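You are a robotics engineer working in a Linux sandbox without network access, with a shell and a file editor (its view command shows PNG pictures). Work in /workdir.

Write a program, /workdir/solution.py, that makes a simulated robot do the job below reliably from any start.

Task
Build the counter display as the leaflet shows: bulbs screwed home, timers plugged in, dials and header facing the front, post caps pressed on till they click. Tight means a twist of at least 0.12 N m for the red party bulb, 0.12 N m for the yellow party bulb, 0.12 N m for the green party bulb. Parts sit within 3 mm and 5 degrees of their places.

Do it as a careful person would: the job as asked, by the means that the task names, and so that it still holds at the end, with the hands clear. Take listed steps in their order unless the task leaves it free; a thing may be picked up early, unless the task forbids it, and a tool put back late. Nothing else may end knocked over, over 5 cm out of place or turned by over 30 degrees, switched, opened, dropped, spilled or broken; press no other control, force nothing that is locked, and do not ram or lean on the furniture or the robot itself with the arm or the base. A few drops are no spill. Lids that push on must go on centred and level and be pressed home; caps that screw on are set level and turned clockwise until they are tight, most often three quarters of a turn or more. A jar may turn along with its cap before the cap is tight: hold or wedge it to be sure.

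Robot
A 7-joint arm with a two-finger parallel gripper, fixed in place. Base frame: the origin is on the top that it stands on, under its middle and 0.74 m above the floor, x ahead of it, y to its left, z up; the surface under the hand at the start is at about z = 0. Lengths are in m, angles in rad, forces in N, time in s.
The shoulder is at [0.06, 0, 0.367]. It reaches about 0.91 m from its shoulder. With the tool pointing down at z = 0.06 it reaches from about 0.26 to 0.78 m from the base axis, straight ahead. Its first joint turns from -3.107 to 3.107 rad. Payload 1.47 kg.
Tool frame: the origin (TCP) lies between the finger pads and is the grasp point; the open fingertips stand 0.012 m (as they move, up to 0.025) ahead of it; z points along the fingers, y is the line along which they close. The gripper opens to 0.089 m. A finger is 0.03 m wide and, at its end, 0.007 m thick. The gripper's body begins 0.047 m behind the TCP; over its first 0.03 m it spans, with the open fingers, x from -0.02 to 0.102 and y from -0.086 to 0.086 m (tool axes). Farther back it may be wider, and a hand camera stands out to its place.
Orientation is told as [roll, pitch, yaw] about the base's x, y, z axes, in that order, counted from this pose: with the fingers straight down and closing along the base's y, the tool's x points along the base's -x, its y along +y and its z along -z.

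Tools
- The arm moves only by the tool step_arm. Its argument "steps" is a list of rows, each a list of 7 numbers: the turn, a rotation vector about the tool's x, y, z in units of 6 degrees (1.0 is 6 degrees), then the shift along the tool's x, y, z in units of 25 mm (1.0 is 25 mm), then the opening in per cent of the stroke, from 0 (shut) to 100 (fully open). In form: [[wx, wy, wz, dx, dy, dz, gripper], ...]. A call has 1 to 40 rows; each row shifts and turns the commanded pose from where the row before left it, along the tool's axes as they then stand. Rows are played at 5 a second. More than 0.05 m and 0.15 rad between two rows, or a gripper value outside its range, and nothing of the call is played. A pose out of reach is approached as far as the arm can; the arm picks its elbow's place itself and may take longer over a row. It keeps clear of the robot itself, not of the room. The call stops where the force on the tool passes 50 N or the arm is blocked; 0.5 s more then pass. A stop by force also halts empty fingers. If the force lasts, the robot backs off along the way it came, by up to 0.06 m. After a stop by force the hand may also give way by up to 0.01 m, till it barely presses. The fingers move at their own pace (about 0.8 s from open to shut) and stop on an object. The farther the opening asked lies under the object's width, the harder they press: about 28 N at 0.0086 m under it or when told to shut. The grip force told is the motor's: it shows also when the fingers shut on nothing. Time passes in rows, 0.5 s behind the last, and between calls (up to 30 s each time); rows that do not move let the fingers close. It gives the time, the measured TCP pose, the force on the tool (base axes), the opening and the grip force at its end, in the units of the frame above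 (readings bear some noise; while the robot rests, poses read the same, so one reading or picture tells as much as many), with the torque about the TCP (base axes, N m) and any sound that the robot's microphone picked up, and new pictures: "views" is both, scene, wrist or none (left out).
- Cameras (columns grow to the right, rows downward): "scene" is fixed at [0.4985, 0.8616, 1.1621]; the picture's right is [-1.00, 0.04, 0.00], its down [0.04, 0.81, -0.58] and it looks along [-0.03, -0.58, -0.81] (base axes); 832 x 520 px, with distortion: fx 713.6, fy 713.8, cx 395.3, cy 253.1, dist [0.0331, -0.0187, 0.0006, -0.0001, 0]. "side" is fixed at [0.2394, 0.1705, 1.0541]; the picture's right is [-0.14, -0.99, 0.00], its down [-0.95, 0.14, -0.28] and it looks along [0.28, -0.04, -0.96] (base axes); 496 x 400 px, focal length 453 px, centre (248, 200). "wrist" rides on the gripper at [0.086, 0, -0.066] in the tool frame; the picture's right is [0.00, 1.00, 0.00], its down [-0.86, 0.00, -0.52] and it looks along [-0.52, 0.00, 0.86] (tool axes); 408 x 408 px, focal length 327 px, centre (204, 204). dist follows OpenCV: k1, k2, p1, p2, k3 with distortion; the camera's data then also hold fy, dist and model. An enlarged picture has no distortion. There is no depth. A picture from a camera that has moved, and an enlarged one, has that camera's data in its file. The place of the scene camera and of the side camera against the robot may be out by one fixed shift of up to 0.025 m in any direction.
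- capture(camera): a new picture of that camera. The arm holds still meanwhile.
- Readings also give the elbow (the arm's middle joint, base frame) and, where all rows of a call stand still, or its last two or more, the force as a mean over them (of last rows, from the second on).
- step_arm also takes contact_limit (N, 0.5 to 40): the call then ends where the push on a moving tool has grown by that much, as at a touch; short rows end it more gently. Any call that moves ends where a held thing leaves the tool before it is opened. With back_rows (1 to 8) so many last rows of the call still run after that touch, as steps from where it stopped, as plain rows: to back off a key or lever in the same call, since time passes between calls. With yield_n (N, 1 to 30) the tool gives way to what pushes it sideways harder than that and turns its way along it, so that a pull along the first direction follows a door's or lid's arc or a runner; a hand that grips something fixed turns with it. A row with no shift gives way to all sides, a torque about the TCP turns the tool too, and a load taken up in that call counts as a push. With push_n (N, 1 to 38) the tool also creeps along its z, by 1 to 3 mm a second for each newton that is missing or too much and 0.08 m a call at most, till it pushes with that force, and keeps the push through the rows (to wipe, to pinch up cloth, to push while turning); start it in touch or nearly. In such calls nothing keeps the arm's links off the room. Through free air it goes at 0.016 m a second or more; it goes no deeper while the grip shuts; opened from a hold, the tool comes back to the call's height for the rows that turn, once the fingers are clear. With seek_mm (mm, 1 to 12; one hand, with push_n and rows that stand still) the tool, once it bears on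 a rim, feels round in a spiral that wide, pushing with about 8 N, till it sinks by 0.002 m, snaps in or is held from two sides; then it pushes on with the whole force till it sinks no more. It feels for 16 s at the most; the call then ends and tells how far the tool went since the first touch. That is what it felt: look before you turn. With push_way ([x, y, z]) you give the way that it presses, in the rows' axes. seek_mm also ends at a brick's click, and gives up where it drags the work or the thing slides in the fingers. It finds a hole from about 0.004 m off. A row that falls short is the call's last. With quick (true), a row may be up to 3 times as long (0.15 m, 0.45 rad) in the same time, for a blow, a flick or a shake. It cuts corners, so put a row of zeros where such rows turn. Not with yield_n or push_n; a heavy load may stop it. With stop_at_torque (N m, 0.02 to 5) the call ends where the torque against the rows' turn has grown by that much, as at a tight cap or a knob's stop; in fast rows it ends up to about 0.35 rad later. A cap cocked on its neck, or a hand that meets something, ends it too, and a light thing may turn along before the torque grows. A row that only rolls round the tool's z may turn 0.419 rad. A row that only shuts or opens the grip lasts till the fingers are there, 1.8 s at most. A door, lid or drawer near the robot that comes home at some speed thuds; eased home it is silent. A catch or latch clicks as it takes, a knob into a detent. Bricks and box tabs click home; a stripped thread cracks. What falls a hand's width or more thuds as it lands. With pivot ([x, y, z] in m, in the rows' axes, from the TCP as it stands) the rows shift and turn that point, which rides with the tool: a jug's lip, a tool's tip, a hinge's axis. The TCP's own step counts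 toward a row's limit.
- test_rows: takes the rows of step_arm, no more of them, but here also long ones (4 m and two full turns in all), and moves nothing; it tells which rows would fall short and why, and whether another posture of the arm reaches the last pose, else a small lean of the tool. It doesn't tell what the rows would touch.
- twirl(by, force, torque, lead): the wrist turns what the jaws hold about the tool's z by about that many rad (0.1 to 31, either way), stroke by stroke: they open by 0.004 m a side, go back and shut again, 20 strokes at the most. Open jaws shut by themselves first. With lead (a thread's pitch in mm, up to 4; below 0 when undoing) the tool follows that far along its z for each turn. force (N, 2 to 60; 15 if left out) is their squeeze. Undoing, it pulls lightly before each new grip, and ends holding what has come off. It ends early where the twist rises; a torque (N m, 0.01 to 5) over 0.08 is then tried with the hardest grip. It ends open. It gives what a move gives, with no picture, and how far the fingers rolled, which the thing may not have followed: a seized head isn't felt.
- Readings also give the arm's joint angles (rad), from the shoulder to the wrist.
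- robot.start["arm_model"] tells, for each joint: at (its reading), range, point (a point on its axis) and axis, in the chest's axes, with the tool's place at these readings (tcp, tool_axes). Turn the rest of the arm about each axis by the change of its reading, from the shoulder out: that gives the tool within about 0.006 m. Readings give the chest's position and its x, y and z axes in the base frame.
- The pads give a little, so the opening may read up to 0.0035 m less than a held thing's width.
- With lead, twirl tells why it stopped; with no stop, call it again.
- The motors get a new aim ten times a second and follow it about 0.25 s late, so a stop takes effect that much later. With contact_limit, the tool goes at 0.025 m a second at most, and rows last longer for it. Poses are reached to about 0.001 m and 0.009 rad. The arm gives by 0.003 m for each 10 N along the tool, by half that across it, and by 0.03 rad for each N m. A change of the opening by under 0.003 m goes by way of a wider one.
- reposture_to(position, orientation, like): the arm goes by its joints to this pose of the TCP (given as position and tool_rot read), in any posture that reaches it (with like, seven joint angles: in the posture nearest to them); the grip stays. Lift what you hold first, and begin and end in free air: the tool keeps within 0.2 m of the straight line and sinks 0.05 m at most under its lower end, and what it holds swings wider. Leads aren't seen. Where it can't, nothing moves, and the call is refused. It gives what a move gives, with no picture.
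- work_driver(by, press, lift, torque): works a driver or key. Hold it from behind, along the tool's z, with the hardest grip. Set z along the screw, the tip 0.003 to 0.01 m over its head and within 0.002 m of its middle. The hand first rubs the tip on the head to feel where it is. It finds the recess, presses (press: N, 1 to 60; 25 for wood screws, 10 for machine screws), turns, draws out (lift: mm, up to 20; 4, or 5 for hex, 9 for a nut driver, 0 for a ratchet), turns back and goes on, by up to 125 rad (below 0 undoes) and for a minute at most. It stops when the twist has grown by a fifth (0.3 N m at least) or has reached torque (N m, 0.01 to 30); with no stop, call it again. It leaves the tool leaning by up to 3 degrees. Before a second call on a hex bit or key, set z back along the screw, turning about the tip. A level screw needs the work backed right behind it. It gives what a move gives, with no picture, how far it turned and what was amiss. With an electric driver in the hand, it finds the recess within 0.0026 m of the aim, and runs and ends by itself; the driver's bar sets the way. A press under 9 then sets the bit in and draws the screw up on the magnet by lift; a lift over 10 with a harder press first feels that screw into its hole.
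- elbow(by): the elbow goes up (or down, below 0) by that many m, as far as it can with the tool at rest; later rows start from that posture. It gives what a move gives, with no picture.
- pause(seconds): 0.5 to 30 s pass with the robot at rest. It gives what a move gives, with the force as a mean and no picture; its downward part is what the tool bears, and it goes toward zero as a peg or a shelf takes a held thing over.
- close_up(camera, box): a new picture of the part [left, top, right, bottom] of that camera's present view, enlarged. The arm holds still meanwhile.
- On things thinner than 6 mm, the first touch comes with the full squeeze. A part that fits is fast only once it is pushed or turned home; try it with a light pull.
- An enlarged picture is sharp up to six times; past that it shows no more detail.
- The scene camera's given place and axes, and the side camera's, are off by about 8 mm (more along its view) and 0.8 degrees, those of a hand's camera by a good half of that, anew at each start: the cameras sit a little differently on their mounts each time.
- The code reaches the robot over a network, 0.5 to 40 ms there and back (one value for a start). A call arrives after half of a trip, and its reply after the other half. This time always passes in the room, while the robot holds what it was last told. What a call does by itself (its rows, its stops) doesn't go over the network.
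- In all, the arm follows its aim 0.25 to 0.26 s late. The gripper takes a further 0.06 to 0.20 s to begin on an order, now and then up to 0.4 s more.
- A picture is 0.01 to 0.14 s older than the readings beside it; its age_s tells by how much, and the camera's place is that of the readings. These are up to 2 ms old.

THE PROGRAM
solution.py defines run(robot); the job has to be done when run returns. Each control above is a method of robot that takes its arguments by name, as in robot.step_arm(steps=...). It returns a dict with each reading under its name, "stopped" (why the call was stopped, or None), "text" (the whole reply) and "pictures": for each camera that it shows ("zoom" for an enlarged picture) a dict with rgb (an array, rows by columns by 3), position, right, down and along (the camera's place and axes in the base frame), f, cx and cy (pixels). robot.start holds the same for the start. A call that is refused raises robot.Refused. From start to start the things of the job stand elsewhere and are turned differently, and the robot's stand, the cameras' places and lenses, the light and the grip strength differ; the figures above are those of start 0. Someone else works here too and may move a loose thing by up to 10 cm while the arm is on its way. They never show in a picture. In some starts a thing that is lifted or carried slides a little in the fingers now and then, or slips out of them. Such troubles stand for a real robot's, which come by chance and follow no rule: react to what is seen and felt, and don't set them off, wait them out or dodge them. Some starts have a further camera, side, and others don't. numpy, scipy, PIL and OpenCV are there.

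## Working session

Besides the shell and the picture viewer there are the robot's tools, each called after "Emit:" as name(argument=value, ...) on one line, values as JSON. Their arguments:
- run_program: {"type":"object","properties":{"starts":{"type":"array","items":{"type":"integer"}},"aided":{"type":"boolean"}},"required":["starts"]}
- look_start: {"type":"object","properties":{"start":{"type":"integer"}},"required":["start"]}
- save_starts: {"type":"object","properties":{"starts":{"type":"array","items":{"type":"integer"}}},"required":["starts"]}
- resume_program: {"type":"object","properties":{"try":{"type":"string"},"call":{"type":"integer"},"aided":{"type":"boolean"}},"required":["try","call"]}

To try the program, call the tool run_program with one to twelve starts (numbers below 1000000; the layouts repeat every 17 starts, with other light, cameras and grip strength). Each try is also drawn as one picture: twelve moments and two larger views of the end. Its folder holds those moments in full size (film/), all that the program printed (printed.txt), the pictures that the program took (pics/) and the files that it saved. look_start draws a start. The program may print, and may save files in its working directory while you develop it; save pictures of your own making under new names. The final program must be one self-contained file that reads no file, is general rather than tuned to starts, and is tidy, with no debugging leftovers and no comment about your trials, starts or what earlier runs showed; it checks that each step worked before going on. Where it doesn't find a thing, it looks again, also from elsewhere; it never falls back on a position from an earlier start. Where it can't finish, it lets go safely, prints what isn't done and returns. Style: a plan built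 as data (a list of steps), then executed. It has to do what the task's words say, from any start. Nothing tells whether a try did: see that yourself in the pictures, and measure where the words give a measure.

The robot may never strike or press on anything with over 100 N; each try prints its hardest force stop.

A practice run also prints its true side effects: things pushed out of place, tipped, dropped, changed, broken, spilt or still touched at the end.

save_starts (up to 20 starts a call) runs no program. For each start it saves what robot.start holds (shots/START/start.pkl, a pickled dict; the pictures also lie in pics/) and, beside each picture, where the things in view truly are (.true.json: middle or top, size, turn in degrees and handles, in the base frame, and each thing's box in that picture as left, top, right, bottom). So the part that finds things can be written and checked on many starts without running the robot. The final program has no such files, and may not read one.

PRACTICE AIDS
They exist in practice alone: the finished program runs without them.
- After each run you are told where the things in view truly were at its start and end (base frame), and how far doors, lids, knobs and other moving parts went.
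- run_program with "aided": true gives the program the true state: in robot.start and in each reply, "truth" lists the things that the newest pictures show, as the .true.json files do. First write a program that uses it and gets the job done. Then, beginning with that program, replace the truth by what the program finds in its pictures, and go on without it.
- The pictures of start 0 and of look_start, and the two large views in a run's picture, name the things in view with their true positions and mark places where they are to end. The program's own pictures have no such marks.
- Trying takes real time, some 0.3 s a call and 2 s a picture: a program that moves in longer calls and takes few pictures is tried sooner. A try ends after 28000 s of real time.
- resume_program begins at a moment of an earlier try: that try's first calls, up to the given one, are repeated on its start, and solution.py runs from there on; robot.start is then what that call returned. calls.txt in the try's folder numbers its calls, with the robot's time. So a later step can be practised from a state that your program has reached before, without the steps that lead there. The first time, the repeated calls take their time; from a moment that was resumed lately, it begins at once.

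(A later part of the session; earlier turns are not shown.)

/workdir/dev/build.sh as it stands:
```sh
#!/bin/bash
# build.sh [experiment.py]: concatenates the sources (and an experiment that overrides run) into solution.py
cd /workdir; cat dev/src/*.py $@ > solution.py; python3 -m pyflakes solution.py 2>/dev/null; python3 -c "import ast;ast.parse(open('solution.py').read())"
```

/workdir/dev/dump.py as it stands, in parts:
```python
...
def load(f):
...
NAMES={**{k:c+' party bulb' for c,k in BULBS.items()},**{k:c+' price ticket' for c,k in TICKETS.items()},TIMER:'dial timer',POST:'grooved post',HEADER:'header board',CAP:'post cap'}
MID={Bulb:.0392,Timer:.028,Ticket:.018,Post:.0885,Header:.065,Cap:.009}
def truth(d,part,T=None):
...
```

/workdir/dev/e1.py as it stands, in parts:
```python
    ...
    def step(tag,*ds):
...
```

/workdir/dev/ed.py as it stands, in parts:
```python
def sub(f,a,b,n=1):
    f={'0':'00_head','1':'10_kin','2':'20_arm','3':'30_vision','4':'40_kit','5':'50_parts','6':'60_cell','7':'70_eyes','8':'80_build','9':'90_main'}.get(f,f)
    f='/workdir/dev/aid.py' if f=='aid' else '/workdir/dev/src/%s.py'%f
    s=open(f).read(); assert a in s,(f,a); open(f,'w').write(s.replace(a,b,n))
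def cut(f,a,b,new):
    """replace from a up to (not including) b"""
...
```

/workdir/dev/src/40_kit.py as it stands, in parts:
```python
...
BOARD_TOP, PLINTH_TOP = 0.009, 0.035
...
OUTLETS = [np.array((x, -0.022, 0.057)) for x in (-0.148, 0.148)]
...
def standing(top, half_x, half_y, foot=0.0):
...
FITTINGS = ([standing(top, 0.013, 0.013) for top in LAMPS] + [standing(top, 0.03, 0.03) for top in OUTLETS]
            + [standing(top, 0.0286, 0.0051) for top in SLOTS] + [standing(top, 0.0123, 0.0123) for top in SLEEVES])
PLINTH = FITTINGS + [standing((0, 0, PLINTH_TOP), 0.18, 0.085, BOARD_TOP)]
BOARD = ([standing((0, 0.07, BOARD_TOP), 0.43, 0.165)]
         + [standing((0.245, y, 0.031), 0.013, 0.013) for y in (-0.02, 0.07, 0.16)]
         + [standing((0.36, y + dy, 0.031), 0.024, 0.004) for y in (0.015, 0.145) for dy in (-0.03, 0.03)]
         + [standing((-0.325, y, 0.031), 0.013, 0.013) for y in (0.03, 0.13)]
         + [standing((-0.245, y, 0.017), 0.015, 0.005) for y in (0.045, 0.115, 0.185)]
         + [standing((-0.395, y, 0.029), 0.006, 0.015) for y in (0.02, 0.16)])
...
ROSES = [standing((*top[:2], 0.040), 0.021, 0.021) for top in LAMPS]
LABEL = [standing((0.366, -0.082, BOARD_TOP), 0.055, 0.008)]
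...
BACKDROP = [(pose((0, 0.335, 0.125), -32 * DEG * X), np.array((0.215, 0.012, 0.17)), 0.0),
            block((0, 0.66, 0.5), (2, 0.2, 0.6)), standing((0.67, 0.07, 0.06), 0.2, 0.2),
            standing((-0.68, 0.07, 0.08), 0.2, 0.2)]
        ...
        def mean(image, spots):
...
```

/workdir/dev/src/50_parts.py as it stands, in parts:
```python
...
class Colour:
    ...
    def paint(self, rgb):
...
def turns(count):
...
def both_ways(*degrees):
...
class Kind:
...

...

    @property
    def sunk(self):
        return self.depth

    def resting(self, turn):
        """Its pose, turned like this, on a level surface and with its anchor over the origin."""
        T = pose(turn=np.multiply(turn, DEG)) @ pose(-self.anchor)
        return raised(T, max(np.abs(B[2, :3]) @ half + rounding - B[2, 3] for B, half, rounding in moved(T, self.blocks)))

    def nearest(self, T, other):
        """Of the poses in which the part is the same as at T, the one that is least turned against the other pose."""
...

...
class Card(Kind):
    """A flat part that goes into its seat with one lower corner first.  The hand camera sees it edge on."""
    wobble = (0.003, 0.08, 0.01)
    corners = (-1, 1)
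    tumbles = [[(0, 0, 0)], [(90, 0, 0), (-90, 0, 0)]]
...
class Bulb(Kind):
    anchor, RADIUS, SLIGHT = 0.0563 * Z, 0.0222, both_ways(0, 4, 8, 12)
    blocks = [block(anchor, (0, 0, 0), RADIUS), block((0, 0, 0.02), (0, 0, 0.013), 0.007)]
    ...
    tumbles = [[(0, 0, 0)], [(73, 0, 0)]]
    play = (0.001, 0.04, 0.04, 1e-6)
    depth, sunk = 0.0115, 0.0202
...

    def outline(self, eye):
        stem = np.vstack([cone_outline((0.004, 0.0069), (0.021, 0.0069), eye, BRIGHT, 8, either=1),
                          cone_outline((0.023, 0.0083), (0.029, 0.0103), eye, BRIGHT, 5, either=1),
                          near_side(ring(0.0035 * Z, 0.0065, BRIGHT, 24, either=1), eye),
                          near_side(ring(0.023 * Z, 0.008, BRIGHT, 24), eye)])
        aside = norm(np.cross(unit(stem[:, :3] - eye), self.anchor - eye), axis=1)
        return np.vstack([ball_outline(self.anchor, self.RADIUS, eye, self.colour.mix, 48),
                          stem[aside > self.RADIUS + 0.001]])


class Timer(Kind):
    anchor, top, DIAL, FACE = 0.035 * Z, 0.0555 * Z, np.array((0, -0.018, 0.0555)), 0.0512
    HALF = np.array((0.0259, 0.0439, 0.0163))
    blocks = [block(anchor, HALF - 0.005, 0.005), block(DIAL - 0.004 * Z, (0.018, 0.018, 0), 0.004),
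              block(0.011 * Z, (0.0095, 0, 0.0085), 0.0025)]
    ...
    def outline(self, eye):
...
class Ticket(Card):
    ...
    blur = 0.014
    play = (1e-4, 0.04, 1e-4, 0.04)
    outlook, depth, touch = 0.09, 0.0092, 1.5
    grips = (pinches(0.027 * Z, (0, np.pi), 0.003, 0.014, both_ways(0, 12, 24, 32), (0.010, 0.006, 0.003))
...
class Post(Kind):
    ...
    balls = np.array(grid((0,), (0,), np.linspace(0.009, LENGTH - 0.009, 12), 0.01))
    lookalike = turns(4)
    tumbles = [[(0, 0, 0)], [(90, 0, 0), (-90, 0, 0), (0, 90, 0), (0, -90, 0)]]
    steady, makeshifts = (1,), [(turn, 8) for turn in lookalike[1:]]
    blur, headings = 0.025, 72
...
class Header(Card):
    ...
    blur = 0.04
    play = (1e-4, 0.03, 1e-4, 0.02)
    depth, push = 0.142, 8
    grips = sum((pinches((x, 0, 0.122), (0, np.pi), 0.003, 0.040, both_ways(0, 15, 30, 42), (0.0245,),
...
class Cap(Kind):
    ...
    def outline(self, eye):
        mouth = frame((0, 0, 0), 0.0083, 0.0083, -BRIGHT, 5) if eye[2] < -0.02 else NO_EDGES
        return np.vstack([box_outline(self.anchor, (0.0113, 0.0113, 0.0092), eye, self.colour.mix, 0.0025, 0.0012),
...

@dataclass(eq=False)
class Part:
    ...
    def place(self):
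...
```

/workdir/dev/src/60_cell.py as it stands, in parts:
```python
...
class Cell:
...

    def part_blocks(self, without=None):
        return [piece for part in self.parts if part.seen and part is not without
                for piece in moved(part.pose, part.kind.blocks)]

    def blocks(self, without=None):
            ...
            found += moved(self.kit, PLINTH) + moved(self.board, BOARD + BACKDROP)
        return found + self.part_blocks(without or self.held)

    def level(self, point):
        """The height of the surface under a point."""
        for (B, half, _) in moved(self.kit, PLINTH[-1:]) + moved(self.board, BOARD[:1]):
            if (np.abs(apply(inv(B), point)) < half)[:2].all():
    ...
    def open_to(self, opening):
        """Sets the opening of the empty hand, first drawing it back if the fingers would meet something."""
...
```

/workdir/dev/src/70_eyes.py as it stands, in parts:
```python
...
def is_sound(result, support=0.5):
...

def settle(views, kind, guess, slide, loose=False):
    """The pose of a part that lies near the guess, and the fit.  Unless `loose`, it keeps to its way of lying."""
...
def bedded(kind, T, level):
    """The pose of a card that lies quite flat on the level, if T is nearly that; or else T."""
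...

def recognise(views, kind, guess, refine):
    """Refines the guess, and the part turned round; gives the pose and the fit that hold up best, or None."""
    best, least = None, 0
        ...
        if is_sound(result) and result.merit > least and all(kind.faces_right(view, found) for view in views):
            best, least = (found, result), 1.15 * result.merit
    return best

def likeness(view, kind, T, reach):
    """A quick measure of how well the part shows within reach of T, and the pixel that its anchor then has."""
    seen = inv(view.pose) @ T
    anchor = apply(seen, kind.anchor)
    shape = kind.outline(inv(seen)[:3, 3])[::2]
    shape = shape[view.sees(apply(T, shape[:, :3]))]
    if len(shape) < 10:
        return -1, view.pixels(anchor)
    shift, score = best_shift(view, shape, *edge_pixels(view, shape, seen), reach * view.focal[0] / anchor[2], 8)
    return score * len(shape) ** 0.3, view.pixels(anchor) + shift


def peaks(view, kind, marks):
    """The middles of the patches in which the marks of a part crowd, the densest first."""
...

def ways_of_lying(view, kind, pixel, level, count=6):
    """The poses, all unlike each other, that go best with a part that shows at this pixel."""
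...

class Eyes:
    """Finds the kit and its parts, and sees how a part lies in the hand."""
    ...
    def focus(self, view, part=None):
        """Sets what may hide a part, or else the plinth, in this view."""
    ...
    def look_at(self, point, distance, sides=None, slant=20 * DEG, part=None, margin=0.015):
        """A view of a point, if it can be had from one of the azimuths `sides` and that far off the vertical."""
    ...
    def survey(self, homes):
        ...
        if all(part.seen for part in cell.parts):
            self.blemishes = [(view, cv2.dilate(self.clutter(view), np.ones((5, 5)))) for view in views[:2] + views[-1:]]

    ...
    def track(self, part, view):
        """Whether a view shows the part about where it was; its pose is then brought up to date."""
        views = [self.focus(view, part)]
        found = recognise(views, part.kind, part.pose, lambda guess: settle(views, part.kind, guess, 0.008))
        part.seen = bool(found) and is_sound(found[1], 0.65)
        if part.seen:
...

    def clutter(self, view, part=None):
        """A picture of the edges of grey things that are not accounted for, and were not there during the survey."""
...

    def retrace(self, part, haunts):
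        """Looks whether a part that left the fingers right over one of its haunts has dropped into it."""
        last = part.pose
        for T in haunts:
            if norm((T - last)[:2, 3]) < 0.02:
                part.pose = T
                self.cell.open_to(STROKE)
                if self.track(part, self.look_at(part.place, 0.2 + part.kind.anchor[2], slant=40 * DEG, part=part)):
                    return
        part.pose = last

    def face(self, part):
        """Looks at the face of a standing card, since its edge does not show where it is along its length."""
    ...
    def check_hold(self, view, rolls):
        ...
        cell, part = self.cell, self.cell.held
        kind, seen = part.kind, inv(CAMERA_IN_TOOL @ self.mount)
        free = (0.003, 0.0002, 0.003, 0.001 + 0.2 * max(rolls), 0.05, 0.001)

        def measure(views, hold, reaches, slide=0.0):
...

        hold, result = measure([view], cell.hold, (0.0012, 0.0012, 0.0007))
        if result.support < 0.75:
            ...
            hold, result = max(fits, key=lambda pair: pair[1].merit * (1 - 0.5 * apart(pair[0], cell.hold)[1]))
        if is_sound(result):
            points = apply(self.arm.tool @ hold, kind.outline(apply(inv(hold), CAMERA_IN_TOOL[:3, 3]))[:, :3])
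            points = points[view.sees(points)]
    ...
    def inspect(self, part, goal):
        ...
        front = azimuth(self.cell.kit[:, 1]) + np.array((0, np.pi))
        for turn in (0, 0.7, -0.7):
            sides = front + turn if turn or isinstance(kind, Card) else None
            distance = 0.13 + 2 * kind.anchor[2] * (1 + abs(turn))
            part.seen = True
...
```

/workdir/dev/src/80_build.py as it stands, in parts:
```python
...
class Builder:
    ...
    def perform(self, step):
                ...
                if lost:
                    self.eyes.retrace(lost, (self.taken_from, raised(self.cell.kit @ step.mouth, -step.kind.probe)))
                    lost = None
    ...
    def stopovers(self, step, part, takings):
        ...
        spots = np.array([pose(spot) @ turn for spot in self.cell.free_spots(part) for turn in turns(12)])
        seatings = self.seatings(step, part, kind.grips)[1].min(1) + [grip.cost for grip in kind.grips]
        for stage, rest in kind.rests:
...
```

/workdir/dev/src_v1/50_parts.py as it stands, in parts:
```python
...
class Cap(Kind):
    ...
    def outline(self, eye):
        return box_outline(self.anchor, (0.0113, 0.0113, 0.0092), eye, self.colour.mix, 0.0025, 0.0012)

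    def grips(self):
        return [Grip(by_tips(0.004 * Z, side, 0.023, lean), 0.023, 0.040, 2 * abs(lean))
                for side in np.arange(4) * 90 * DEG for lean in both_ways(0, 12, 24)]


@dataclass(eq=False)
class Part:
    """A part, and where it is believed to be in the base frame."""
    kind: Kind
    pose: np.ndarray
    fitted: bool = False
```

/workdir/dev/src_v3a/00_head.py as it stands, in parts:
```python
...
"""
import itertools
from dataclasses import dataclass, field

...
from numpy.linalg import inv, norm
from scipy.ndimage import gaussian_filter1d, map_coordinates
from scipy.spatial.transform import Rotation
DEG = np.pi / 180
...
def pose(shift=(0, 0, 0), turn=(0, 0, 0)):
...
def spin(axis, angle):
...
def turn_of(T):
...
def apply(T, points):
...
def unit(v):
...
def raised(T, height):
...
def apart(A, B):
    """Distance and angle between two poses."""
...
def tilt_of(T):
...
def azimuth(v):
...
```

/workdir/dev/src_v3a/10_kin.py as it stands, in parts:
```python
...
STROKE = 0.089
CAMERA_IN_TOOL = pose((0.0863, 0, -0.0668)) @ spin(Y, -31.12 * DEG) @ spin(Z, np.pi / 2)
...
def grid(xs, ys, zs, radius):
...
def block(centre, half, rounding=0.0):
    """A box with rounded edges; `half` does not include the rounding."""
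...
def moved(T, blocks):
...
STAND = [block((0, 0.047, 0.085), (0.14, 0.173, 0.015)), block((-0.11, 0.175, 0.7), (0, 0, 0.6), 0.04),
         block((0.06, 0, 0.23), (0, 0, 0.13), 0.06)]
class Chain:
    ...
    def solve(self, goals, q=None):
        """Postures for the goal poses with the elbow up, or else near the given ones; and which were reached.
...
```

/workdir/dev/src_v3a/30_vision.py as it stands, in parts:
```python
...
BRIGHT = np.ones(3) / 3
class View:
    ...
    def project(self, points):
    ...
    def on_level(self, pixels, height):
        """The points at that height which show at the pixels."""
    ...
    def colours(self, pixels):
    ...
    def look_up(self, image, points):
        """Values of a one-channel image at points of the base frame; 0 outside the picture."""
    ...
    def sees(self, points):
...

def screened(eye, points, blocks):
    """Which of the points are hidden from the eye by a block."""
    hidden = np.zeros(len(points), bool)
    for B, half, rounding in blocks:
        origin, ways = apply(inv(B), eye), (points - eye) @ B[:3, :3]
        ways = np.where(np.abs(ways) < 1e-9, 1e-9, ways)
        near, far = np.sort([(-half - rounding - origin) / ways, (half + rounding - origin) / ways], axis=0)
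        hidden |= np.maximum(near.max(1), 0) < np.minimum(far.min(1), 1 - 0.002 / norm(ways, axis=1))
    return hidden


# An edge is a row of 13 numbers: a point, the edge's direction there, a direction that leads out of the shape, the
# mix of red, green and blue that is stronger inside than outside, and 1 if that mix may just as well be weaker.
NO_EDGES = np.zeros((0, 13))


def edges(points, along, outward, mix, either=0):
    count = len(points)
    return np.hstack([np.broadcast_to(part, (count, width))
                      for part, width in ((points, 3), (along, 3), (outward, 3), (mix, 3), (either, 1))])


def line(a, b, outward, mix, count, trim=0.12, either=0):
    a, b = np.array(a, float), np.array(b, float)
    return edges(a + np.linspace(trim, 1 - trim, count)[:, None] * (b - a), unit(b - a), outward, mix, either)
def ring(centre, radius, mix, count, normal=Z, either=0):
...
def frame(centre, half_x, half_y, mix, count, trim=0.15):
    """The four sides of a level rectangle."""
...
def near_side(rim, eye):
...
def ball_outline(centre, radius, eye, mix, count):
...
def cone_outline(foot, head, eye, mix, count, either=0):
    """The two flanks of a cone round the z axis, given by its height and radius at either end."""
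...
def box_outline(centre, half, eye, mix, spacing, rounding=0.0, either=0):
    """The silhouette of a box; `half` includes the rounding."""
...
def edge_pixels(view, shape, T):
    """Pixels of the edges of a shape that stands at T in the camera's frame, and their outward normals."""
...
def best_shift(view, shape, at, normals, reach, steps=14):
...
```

```bash
cd /workdir/dev && cat > /tmp/e.py <<'EOF'
import sys; sys.path.insert(0,'/workdir/dev')
from ed import *
cut('3','def screened(','# An edge is a row','''def screened(eye, points, blocks):
    """Which of the points are hidden from the eye by a block."""
    if not blocks:
        return np.zeros(len(points), bool)
    poses, halves, roundings = map(np.array, zip(*blocks))
    origins, ways = (eye - poses[:, None, :3, 3]) @ poses[:, :3, :3], (points - eye) @ poses[:, :3, :3]
    ways[np.abs(ways) < 1e-9] = 1e-9
    middle, half = -origins / ways, (halves + roundings[:, None])[:, None] / np.abs(ways)
    end = 1 - 0.002 / norm(points - eye, axis=1)
    return (np.maximum((middle - half).max(2), 0) < np.minimum((middle + half).min(2), end)).any(0)


def meeting(views, pixels, near):
    """The point that shows at these pixels of the views; as far as they leave that open, it keeps near a given one."""
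    normal, known = 0.01 * np.eye(3), 0.01 * near
    for view, pixel in zip(views, pixels):
        eye = view.pose[:3, 3]
        way = unit(view.on_level(pixel, 0) - eye)
        across = np.eye(3) - np.outer(way, way)
        normal, known = normal + across, known + across @ eye
    return np.linalg.solve(normal, known)


''')
# parts
cut('5','''    def outline(self, eye):
        stem =''','class Timer','''    def outline(self, eye):
        globe = ball_outline(self.anchor, self.RADIUS, eye, self.colour.mix, 48)
        seam = near_side(ring(self.SEAM * Z, 0.017, self.colour.mix, 30), eye)
        seam[:, 6:9] = -Z
        stem = np.vstack([cone_outline((0.004, 0.0069), (0.021, 0.0069), eye, BRIGHT, 8, either=1),
                          cone_outline((0.023, 0.0083), (self.SEAM, 0.017), eye, BRIGHT, 9, either=1),
                          near_side(ring(0.0035 * Z, 0.0065, BRIGHT, 24, either=1), eye),
                          near_side(ring(0.023 * Z, 0.008, BRIGHT, 24), eye)])
        aside = norm(np.cross(unit(stem[:, :3] - eye), self.anchor - eye), axis=1)
        return np.vstack([globe[globe[:, 2] > self.SEAM], seam[(seam[:, :3] - self.anchor) @ unit(eye - self.anchor) > 0.006],
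                          stem[(aside > self.RADIUS + 0.001) | (eye[2] < self.anchor[2])]])


''')
sub('5',"anchor, RADIUS, SLIGHT = 0.0563 * Z, 0.0222, both_ways(0, 4, 8, 12)","anchor, RADIUS, SEAM, SLIGHT = 0.0563 * Z, 0.0222, 0.042, both_ways(0, 4, 8, 12)")
sub('5',"play = (0.001, 0.04, 0.04, 1e-6)","play = (1e-4, 0.04, 0.04, 1e-6)")
sub('5',"""    alike = turns(4)
    tumbles = [[(0, 0, 0)], [(90, 0, 0)], [(180, 0, 0)]]
""","""    alike, lookalike = turns(4), turns(1) + [pose(top, np.pi * Y)]
    tumbles = [[(0, 0, 0)], [(90, 0, 0)], [(180, 0, 0)]]
""")
cut('5',"        mouth = frame((0, 0, 0), 0.0083","@dataclass(eq=False)",'''        return box_outline(self.anchor, (0.0113, 0.0113, 0.0092), eye, self.colour.mix, 0.0025, 0.0012)

    def faces_right(self, view, T):
        """Whether the end in view is evenly lit if it is the top, and unevenly if it is the mouth."""
        slant, span = unit(apply(inv(T), view.pose[:3, 3]) - self.anchor)[2], np.linspace(-0.0075, 0.0075, 9)
        spots = np.array(grid(span, span, [self.top[2] * (slant > 0)], 1))
        spots = spots[view.sees(apply(T, spots[:, :3]))]
        if abs(slant) < 0.35 or len(spots) < 60:
            return True
        light = np.log(view.colours(view.project(apply(T, spots[:, :3])))[:, 0] + 5)
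        return ((light - spots @ np.linalg.lstsq(spots, light)[0]).std() > 0.06) == (slant < 0)


''')
sub('5','''    def nearest(self, T, other):''','''    def bedded(self, T, level):
        """The way of resting on the level that T comes near to, or else T."""
        anchor = apply(T, self.anchor)
        for (_, rest), turn in itertools.product(self.rests, self.alike):
            height, twist = level + apply(rest, self.anchor)[2], T @ inv(rest @ turn)
            if tilt_of(twist) < 0.14 and abs(anchor[2] - height) < 0.006:
                return pose((*anchor[:2], level), azimuth(twist[:, 0] - np.cross(Z, twist[:3, 1]).tolist() - 0) * Z) @ rest @ turn
        return T

    def nearest(self, T, other):'''.replace("azimuth(twist[:, 0] - np.cross(Z, twist[:3, 1]).tolist() - 0)","azimuth(twist[:, 0])"))
sub('5',"    wobble = (0.003, 0.08, 0.01)\n","")
sub('5',"    play = (1e-4, 0.04, 1e-4, 0.04)\n    outlook","    play, wobble = (1e-4, 0.04, 1e-4, 0.04), (0.08, 0.08, 0.01)\n    outlook")
sub('5',"    play = (1e-4, 0.03, 1e-4, 0.02)\n","    play, wobble = (1e-4, 0.03, 1e-4, 0.02), (0.003, 0.08, 0.01)\n")
# cell
sub('6','''    def part_blocks(self, without=None):
        return [piece for part in self.parts if part.seen and part is not without
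''','''    def part_blocks(self, without=None, doubtful=False):
        return [piece for part in self.parts if (part.seen or doubtful) and part is not without
''')
sub('6',"self.part_blocks(without or self.held)","self.part_blocks(without or self.held, doubtful=True)")
sub('6',"for (B, half, _) in moved(self.kit, PLINTH[-1:]) + moved(self.board, BOARD[:1]):","for B, half, _ in moved(self.kit, TERRACES) + moved(self.board, BOARD[:1]):")
sub('4',"BOARD = (","TERRACES = [standing(top, 0.03, 0.03) for top in OUTLETS] + PLINTH[-1:]\nBOARD = (")
# eyes
cut('7','def settle(','def recognise(','''def settle(views, kind, guess, slide):
    """The pose of a part that lies near the guess and in the same way, and the fit."""
    pivot, play, along = guess @ pose(kind.anchor), kind.play, 0.01
    if tilt_of(guess) > 0.3:
        pivot, play = pose(pivot[:3, 3]), (1e-4, 1e-4, 1e-4, 0.2)
    elif isinstance(kind, Card) and abs(unit(apply(inv(pivot), views[0].pose[:3, 3]))[1]) < 0.25:
        along = 0.0002
    return fit_pose(views, kind.outline, guess, (along, 0.01, play[0]), play[1:],
                    (0.003, 0.002, 0.0012, 0.0007, 0.0005), slide, pivot)


''')
cut('7','def likeness(','def peaks(','''def likeness(view, kind, T, reach):
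    """A quick measure of how well the part shows within reach of T, and the pixel that its anchor then has."""
    seen = inv(view.pose) @ T
    anchor = apply(seen, kind.anchor)
    shape = kind.outline(inv(seen)[:3, 3])[::2]
    shape = shape[view.sees(apply(T, shape[:, :3]))]
    if len(shape) < 10:
        return -1, view.pixels(anchor)
    shift, score = best_shift(view, shape, *edge_pixels(view, shape, seen), reach * view.focal[0] / anchor[2], 8)
    return score * len(shape) ** 0.3, view.pixels(anchor) + shift


''')
cut('7','def ways_of_lying(','class Eyes','''def attitudes(kind, propped):
    """Turns in which a part may be met with: its ways of resting, or any at all if it is propped on something."""
    if not propped:
        return [turn @ pose(turn=turn_of(rest)) for _, rest in kind.rests for turn in turns(kind.headings)]
    spiral = [spin(X, np.arccos(1 - (i + 0.5) / 40)) @ spin(Z, 2.4 * i) for i in range(80)]
    return [turn @ tilt for tilt in spiral for turn in turns(16)]


def make_out(views, kind, centre, propped):
    """The pose, near a point, that several views bear out best, and the fit; or None."""
    rated, guesses = [], []
    for turn in attitudes(kind, propped):
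        T = turn @ pose(-kind.anchor)
        scores, pixels = zip(*(likeness(view, kind, pose(centre) @ T, 1.5 * kind.blur) for view in views))
        rated.append((sum(scores), pose(meeting(views, pixels, centre)) @ T))
    for _, T in sorted(rated, key=lambda pair: -pair[0]):
        if len(guesses) < 10 and all(apart(kind.nearest(T, other), other)[1] > 20 * DEG for other in guesses):
            guesses.append(T)

    def refine(guess, reaches=(0.003, 0.002, 0.0012, 0.0007, 0.0005)):
        return fit_pose(views, kind.outline, guess, 0.01, 0.2, reaches, pivot=guess @ pose(kind.anchor))

    best, _ = max((refine(refine(T, (0.008, 0.006, 0.004, 0.003))[0]) for T in guesses), key=lambda pair: pair[1].merit)
    return recognise(views, kind, best, refine, 1.0)


''')
sub('7','''def recognise(views, kind, guess, refine):
    """Refines the guess, and the part turned round; gives the pose and the fit that hold up best, or None."""''','''def recognise(views, kind, guess, refine, trust=1.15):
    """Refines the guess and, trusting that less, the part turned round; gives the best pose and its fit, or None."""''')
sub('7',"1.15 * result.merit","trust * result.merit")
sub('7','''        views = [self.focus(view, part)]
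        found = recognise(views, part.kind, part.pose, lambda guess: settle(views, part.kind, guess, 0.008))
''','''        kind, views = part.kind, [self.focus(view, part)]
        found = recognise(views, kind, kind.bedded(part.pose, self.cell.level(part.place)),
                          lambda guess: settle(views, kind, guess, 0.008))
''')
cut('7','    def clutter(','    def retrace(','''    def unclaimed(self, view, part=None):
        """A picture of how likely a stray part is to show at each pixel, given the known things."""
        cell, eye = self.cell, view.pose[:3, 3]
        pixels = np.stack(np.meshgrid(np.arange(1, view.size[0], 3), np.arange(1, view.size[1], 3)), -1)
        points = view.on_level(pixels, -0.003).reshape(-1, 3)

        def shadow(blocks, operation=cv2.MORPH_DILATE):
            mask = screened(eye, points, blocks).reshape(pixels.shape[:2])
            return cv2.morphologyEx(mask.astype(np.uint8), operation, np.ones((4, 4)))

        known = shadow(view.fingers + STAND + moved(cell.board, BACKDROP[:2]) + cell.part_blocks(part))
        if not (part and part.kind.colour):
            known |= shadow(moved(cell.kit, FITTINGS + ROSES) + moved(cell.board, BOARD[1:] + LABEL))
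            for B, half, _ in moved(cell.kit, PLINTH[-1:]) + moved(cell.board, BOARD[:1]):
                known |= shadow([(B, half, 0)], cv2.MORPH_GRADIENT)
                known |= shadow([(raised(B, half[2]), half * (1, 1, 0.01), 0)], cv2.MORPH_GRADIENT)
            for earlier, blemishes in self.blemishes:
                known |= earlier.look_up(blemishes, view.on_level(pixels, BOARD_TOP)) > 0.3
        return cv2.resize((1 - known) * (0.3 + 0.7 * shadow(moved(cell.board, BOARD[:1]))), tuple(view.size))

    def marks(self, view, part=None):
        """A picture of what hints at a stray part: its colour, or else the edges of something grey."""
        if part and part.kind.colour:
            return part.kind.colour.paint(view.rgb) * self.unclaimed(view, part)
        light = np.log(view.rgb.mean(-1) + 15)
        sharp, soft = (np.hypot(*np.gradient(cv2.GaussianBlur(light, (0, 0), size))) for size in (1.0, 4.0))
        grey = cv2.dilate(ramp(view.rgb.min(-1) / (view.rgb.max(-1) + 10), 0.6, 0.7), np.ones((5, 5)))
        return ramp(sharp - soft, 0.005, 0.015) * grey * self.unclaimed(view, part)

    def study(self, part, centre):
        """Looks from several sides at what lies near a point; True if that is the part, whose pose is then known."""
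        kind, views, pixels = part.kind, [], []
        for side in (0, 120 * DEG, 240 * DEG):
            aim = np.r_[centre[:2], max(centre[2], kind.anchor[2])]
            view = self.focus(self.look_at(aim, 0.19 + kind.anchor[2], side, 30 * DEG), part)
            pixel = next((pixel for pixel in peaks(view, kind, self.marks(view, part))
                          if norm(view.on_level(pixel, centre[2]) - centre) < 0.04 + kind.anchor[2]), None)
            if pixel is not None:
                views, pixels = views + [view], pixels + [pixel]
                centre = meeting(views, pixels, centre)
            if not views:
                return False
            for propped in ([], [], [False], [False, True])[len(views)]:
                found = make_out(views, kind, centre, propped)
                if found and is_sound(found[1], 0.65 if len(views) == 3 else 0.75) and self.is_vacant(part, found[0]):
                    part.pose = kind.bedded(found[0], self.cell.level(apply(found[0], kind.anchor)))
                    part.seen = True
                    return True
        return False

    def is_vacant(self, part, T):
        """Whether a part can be at this pose without being mistaken for another."""
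        return all(norm(apply(T, part.kind.anchor) - other.place) > 0.012
                   for other in self.cell.parts if other.seen and other is not part)

    def spot(self, part, view, tried):
        """Studies the places in a view that hint at a part, but for those already tried; True if it is found."""
        for pixel in itertools.islice(peaks(view, part.kind, self.marks(view, part)), 3):
            point = view.on_level(pixel, 0.035)
            x, y, _ = apply(inv(self.cell.board), point)
            if abs(x) < 0.6 and -0.35 < y < 0.28 and all(norm(point - other) > 0.03 for other in tried):
                tried.append(point)
                if self.study(part, point):
                    return True
        return False

    def search(self, part, view=None):
        """Looks for a part: in the given view, from round where it was, and then all over the board."""
        cell, tried, part.seen = self.cell, [], False
        near = np.r_[part.place[:2], 0.04]
        stations = sorted((apply(cell.board, (x, y, 0.04)) for y in (0.1, -0.15) for x in (-0.35, 0, 0.35)),
                          key=lambda point: norm(point - near))
        for i, point in enumerate([None] * bool(view) + [near] * 2 + stations):
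            with contextlib.suppress(Trouble):
                if point is not None:
                    cell.open_to(STROKE)
                    view = self.look_at(point, 0.28 + part.kind.anchor[2] if point is near else 0.38, 2.2 * i, 15 * DEG)
                if self.track(part, view) or self.spot(part, view, tried):
                    return

''')
sub('7',"cv2.dilate(self.clutter(view), np.ones((5, 5)))","cv2.dilate(self.marks(view), np.ones((5, 5)))")
sub('0',"import itertools\nfrom dataclasses import dataclass, field","import contextlib\nimport itertools\nfrom dataclasses import dataclass")
sub('0',"gaussian_filter1d, map_coordinates","gaussian_filter1d")
cut('7','    def retrace(','    def face(','''    def retrace(self, part, haunts):
        """Looks whether a part that left the fingers right over one of its haunts has dropped into it."""
        fallen = raised(part.pose, self.cell.level(part.place) - part.pose[2, 3])
        for T in haunts:
            if norm((T - fallen)[:2, 3]) < 0.02:
                part.pose = T
                self.cell.open_to(STROKE)
                if self.track(part, self.look_at(part.place, 0.2 + part.kind.anchor[2], slant=40 * DEG, part=part)):
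                    return
        part.pose = fallen

''')
sub('8',"(self.taken_from, raised(self.cell.kit @ step.mouth, -step.kind.probe))","(self.taken_from, raised(self.cell.kit @ step.mouth, -step.kind.fall))")
sub('5','''    @property
    def sunk(self):
        return self.depth
''','''    @property
    def sunk(self):
        return self.depth

    @property
    def fall(self):
        """How far it goes into its seat by its own weight."""
        return 0.002 if self.clicks else self.depth
''')
# in-hand
cut('7',"        hold, result = measure([view], cell.hold, (0.0012","        if is_sound(result):\n            points",'''        def rating(pair):
            distance, angle = apart(pair[0] @ pose(kind.anchor), cell.hold @ pose(kind.anchor))
            return pair[1].merit * (1 - 4 * distance - 0.5 * angle)

        sag = -self.arm.tool[2, :3] * (1, 0, 1)
        trials = [pose(slide * sag, (roll, swing, 0)) @ cell.hold for roll in rolls
                  for slide in (0, 0.006, 0.012, 0.018) for swing in np.arange(-24, 25, 3) * DEG]
        trials.sort(key=lambda trial: -likeness(view, kind, self.arm.tool @ trial, 0.004)[0])
        hold, result = max([measure([view], cell.hold, (0.0012, 0.0012, 0.0007))]
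                           + [measure([view], trial, (0.002, 0.0012, 0.0007), 0.004) for trial in trials[:8]], key=rating)
''')
sub('7','''        part, kind''' if False else '''        kind, seen = part.kind, inv(CAMERA_IN_TOOL @ self.mount)
''','''        kind, seen, view = part.kind, inv(CAMERA_IN_TOOL @ self.mount), self.focus(view, part)
''')
sub('7','''        for turn in (0, 0.7, -0.7):
            sides = front + turn if turn or isinstance(kind, Card) else None
''','''        for turn in (0.8, -0.8, 0) if isinstance(kind, Ticket) else (0, 0.7, -0.7):
            sides = front + turn if turn or isinstance(kind, Card) else None
''')
sub('7',"distance = 0.13 + 2 * kind.anchor[2] * (1 + abs(turn))","distance = 0.13 + 2 * kind.anchor[2] * (1 + 0.7 * bool(views))")
EOF
python3 /tmp/e.py && bash build.sh && cat > t_study.py <<'EOF'
from dump import *
import os
ims=[]
for a in sys.argv[1:]:
    r,s,*ns=a.split(':');views=[]
    for n in ns:
        f=sorted(glob.glob('/workdir/runs/%03d_start%s/d%04d_study*.pkl'%(int(r),s,int(n))))[0];d,eyes,vs,part=load(f);views+=vs
    views=views[:3];kind=part.kind;t,_=truth(d,part);centre=np.array(t['centre'])+(.01,-.01,0);part.seen=False;pix=[];vs=[]
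    for v in views:
        p=next((p for p in peaks(v,kind,eyes.marks(v,part)) if norm(v.on_level(p,centre[2])-centre)<.04+kind.anchor[2]),None)
        if p is not None: vs.append(v);pix.append(p)
    if len(vs)<2: print(a,'no peaks');continue
    c=meeting(vs,pix,centre);out='%s %s n%d c %s'%(a,NAMES[kind][-6:],len(vs),(1000*(c-t['centre'])).round())
    for propped in (0,1):
        t0=time.time();found=make_out(vs,kind,c,propped)
        if found: out+=' | sup %.2f n %d err %.1f tilt %d/%d'%(found[1].support,found[1].count,1000*norm(apply(found[0],MID[type(kind)]*Z)-t['centre']),round(tilt_of(found[0])/DEG),t['tilt'])
        else: out+=' | none'
        out+=' %.0fs'%(time.time()-t0)
        if found and found[1].support>.75: break
    print(out,flush=True)
    for v in vs[:2]: ims.append(draw(v,[(kind.outline,found[0])] if found else []))
tile(ims[:12],4)
EOF
(python3 t_study.py 22:0:203:207 22:2:206:210 22:2:82 22:2:41 22:3:37 22:14:194 > /tmp/a.txt &  python3 t_study.py 22:14:216 22:6:124 22:14:41 22:7:197 20:2:435 20:14:234 22:7:60 > /tmp/b.txt; wait; cat /tmp/a.txt /tmp/b.txt) 2>&1 | tail -30
```

```text
22:0:203:207  timer n3 c [  6.  -7. -47.] | none 9s | sup 0.52 n 154 err 0.9 tilt 91/90 37s
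22:2:206:210  timer n3 c [20. 19.  2.] | sup 0.52 n 111 err 4.7 tilt 123/132 10s | sup 0.90 n 189 err 0.8 tilt 132/132 31s
22:2:82 y bulb n2 c [ 2. 18. 10.] | sup 0.63 n 113 err 0.5 tilt 73/73 2s | sup 0.71 n 95 err 6.9 tilt 53/73 14s
22:2:41 y bulb n2 c [ 2. 18.  9.] | sup 0.60 n 109 err 0.4 tilt 73/73 2s | sup 0.59 n 108 err 0.4 tilt 73/73 16s
22:3:37 ticket n2 c [-0. -0.  2.] | sup 0.82 n 147 err 0.4 tilt 1/0 2s
22:14:194 st cap n2 c [-0.  1.  3.] | sup 0.90 n 90 err 2.0 tilt 179/180 1s
22:14:216 st cap n2 c [-0. -1.  4.] | sup 0.93 n 85 err 1.3 tilt 89/90 2s
22:6:124 st cap n2 c [-4.  0.  1.] | sup 0.80 n 74 err 1.2 tilt 92/90 3s
22:14:41 d post n2 c [ -9.  11. -40.] | sup 0.70 n 141 err 27.2 tilt 1/0 8s | sup 0.58 n 68 err 17.1 tilt 148/0 23s
22:7:197 ticket n2 c [-4. -2. -1.] | sup 0.63 n 114 err 0.6 tilt 91/90 3s | sup 0.63 n 114 err 0.6 tilt 91/90 21s
20:2:435  timer n2 c [ -2.   5. -34.] | sup 0.77 n 138 err 0.3 tilt 90/90 6s
20:14:234  timer n2 c [ -5.   5. -37.] | sup 0.89 n 161 err 1.1 tilt 89/90 6s
22:7:60 ticket n2 c [-0. -1.  1.] | sup 0.89 n 124 err 0.8 tilt 16/17 2s
```

```bash
cd /workdir/dev && cat >> util.py <<'EOF'
def draw_match(view,kind,T,size=400):
    seen=inv(view.pose)@T;P,found,N,good=match_edges(view,kind.outline,seen,.0005);at=view.pixels(apply(seen,P));miss=((at-found)*N).sum(1)
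    k=4;im=draw(view,[],k)
    for p,g,m in zip(at,good,miss): cv2.circle(im,tuple(np.rint((p+.5)*k-.5).astype(int).tolist()),3,(0,255,0) if g and abs(m)<1 else (255,0,0) if not g else (0,80,255),-1)
    c=(at.max(0)+at.min(0))/2;h=np.ptp(at,axis=0).max()*.55+8;x,y=np.clip((c-h)*k,0,None).astype(int)
    return cv2.resize(im[y:y+int(2*h*k),x:x+int(2*h*k)],(size,size),interpolation=cv2.INTER_AREA)
EOF
sed -i 's/ims.append(draw(v,\[(kind.outline,found\[0\])\] if found else \[\]))/ims.append(draw_match(v,kind,found[0]) if found else draw(v,[]))/; s/if found and found\[1\].support>.75: break/if found and found[1].support>float(os.environ.get("S",.75)): break/; s/for v in vs\[:2\]/for v in vs[:3]/' t_study.py && S=.5 python3 t_study.py 22:2:82 22:7:197 22:0:203:207
```

```text
22:2:82 y bulb n2 c [ 2. 18. 10.] | sup 0.63 n 113 err 0.5 tilt 73/73 2s
22:7:197 ticket n2 c [-4. -2. -1.] | sup 0.63 n 114 err 0.6 tilt 91/90 2s
22:0:203:207  timer n3 c [  6.  -7. -47.] | none 5s | sup 0.52 n 154 err 0.9 tilt 91/90 22s
```

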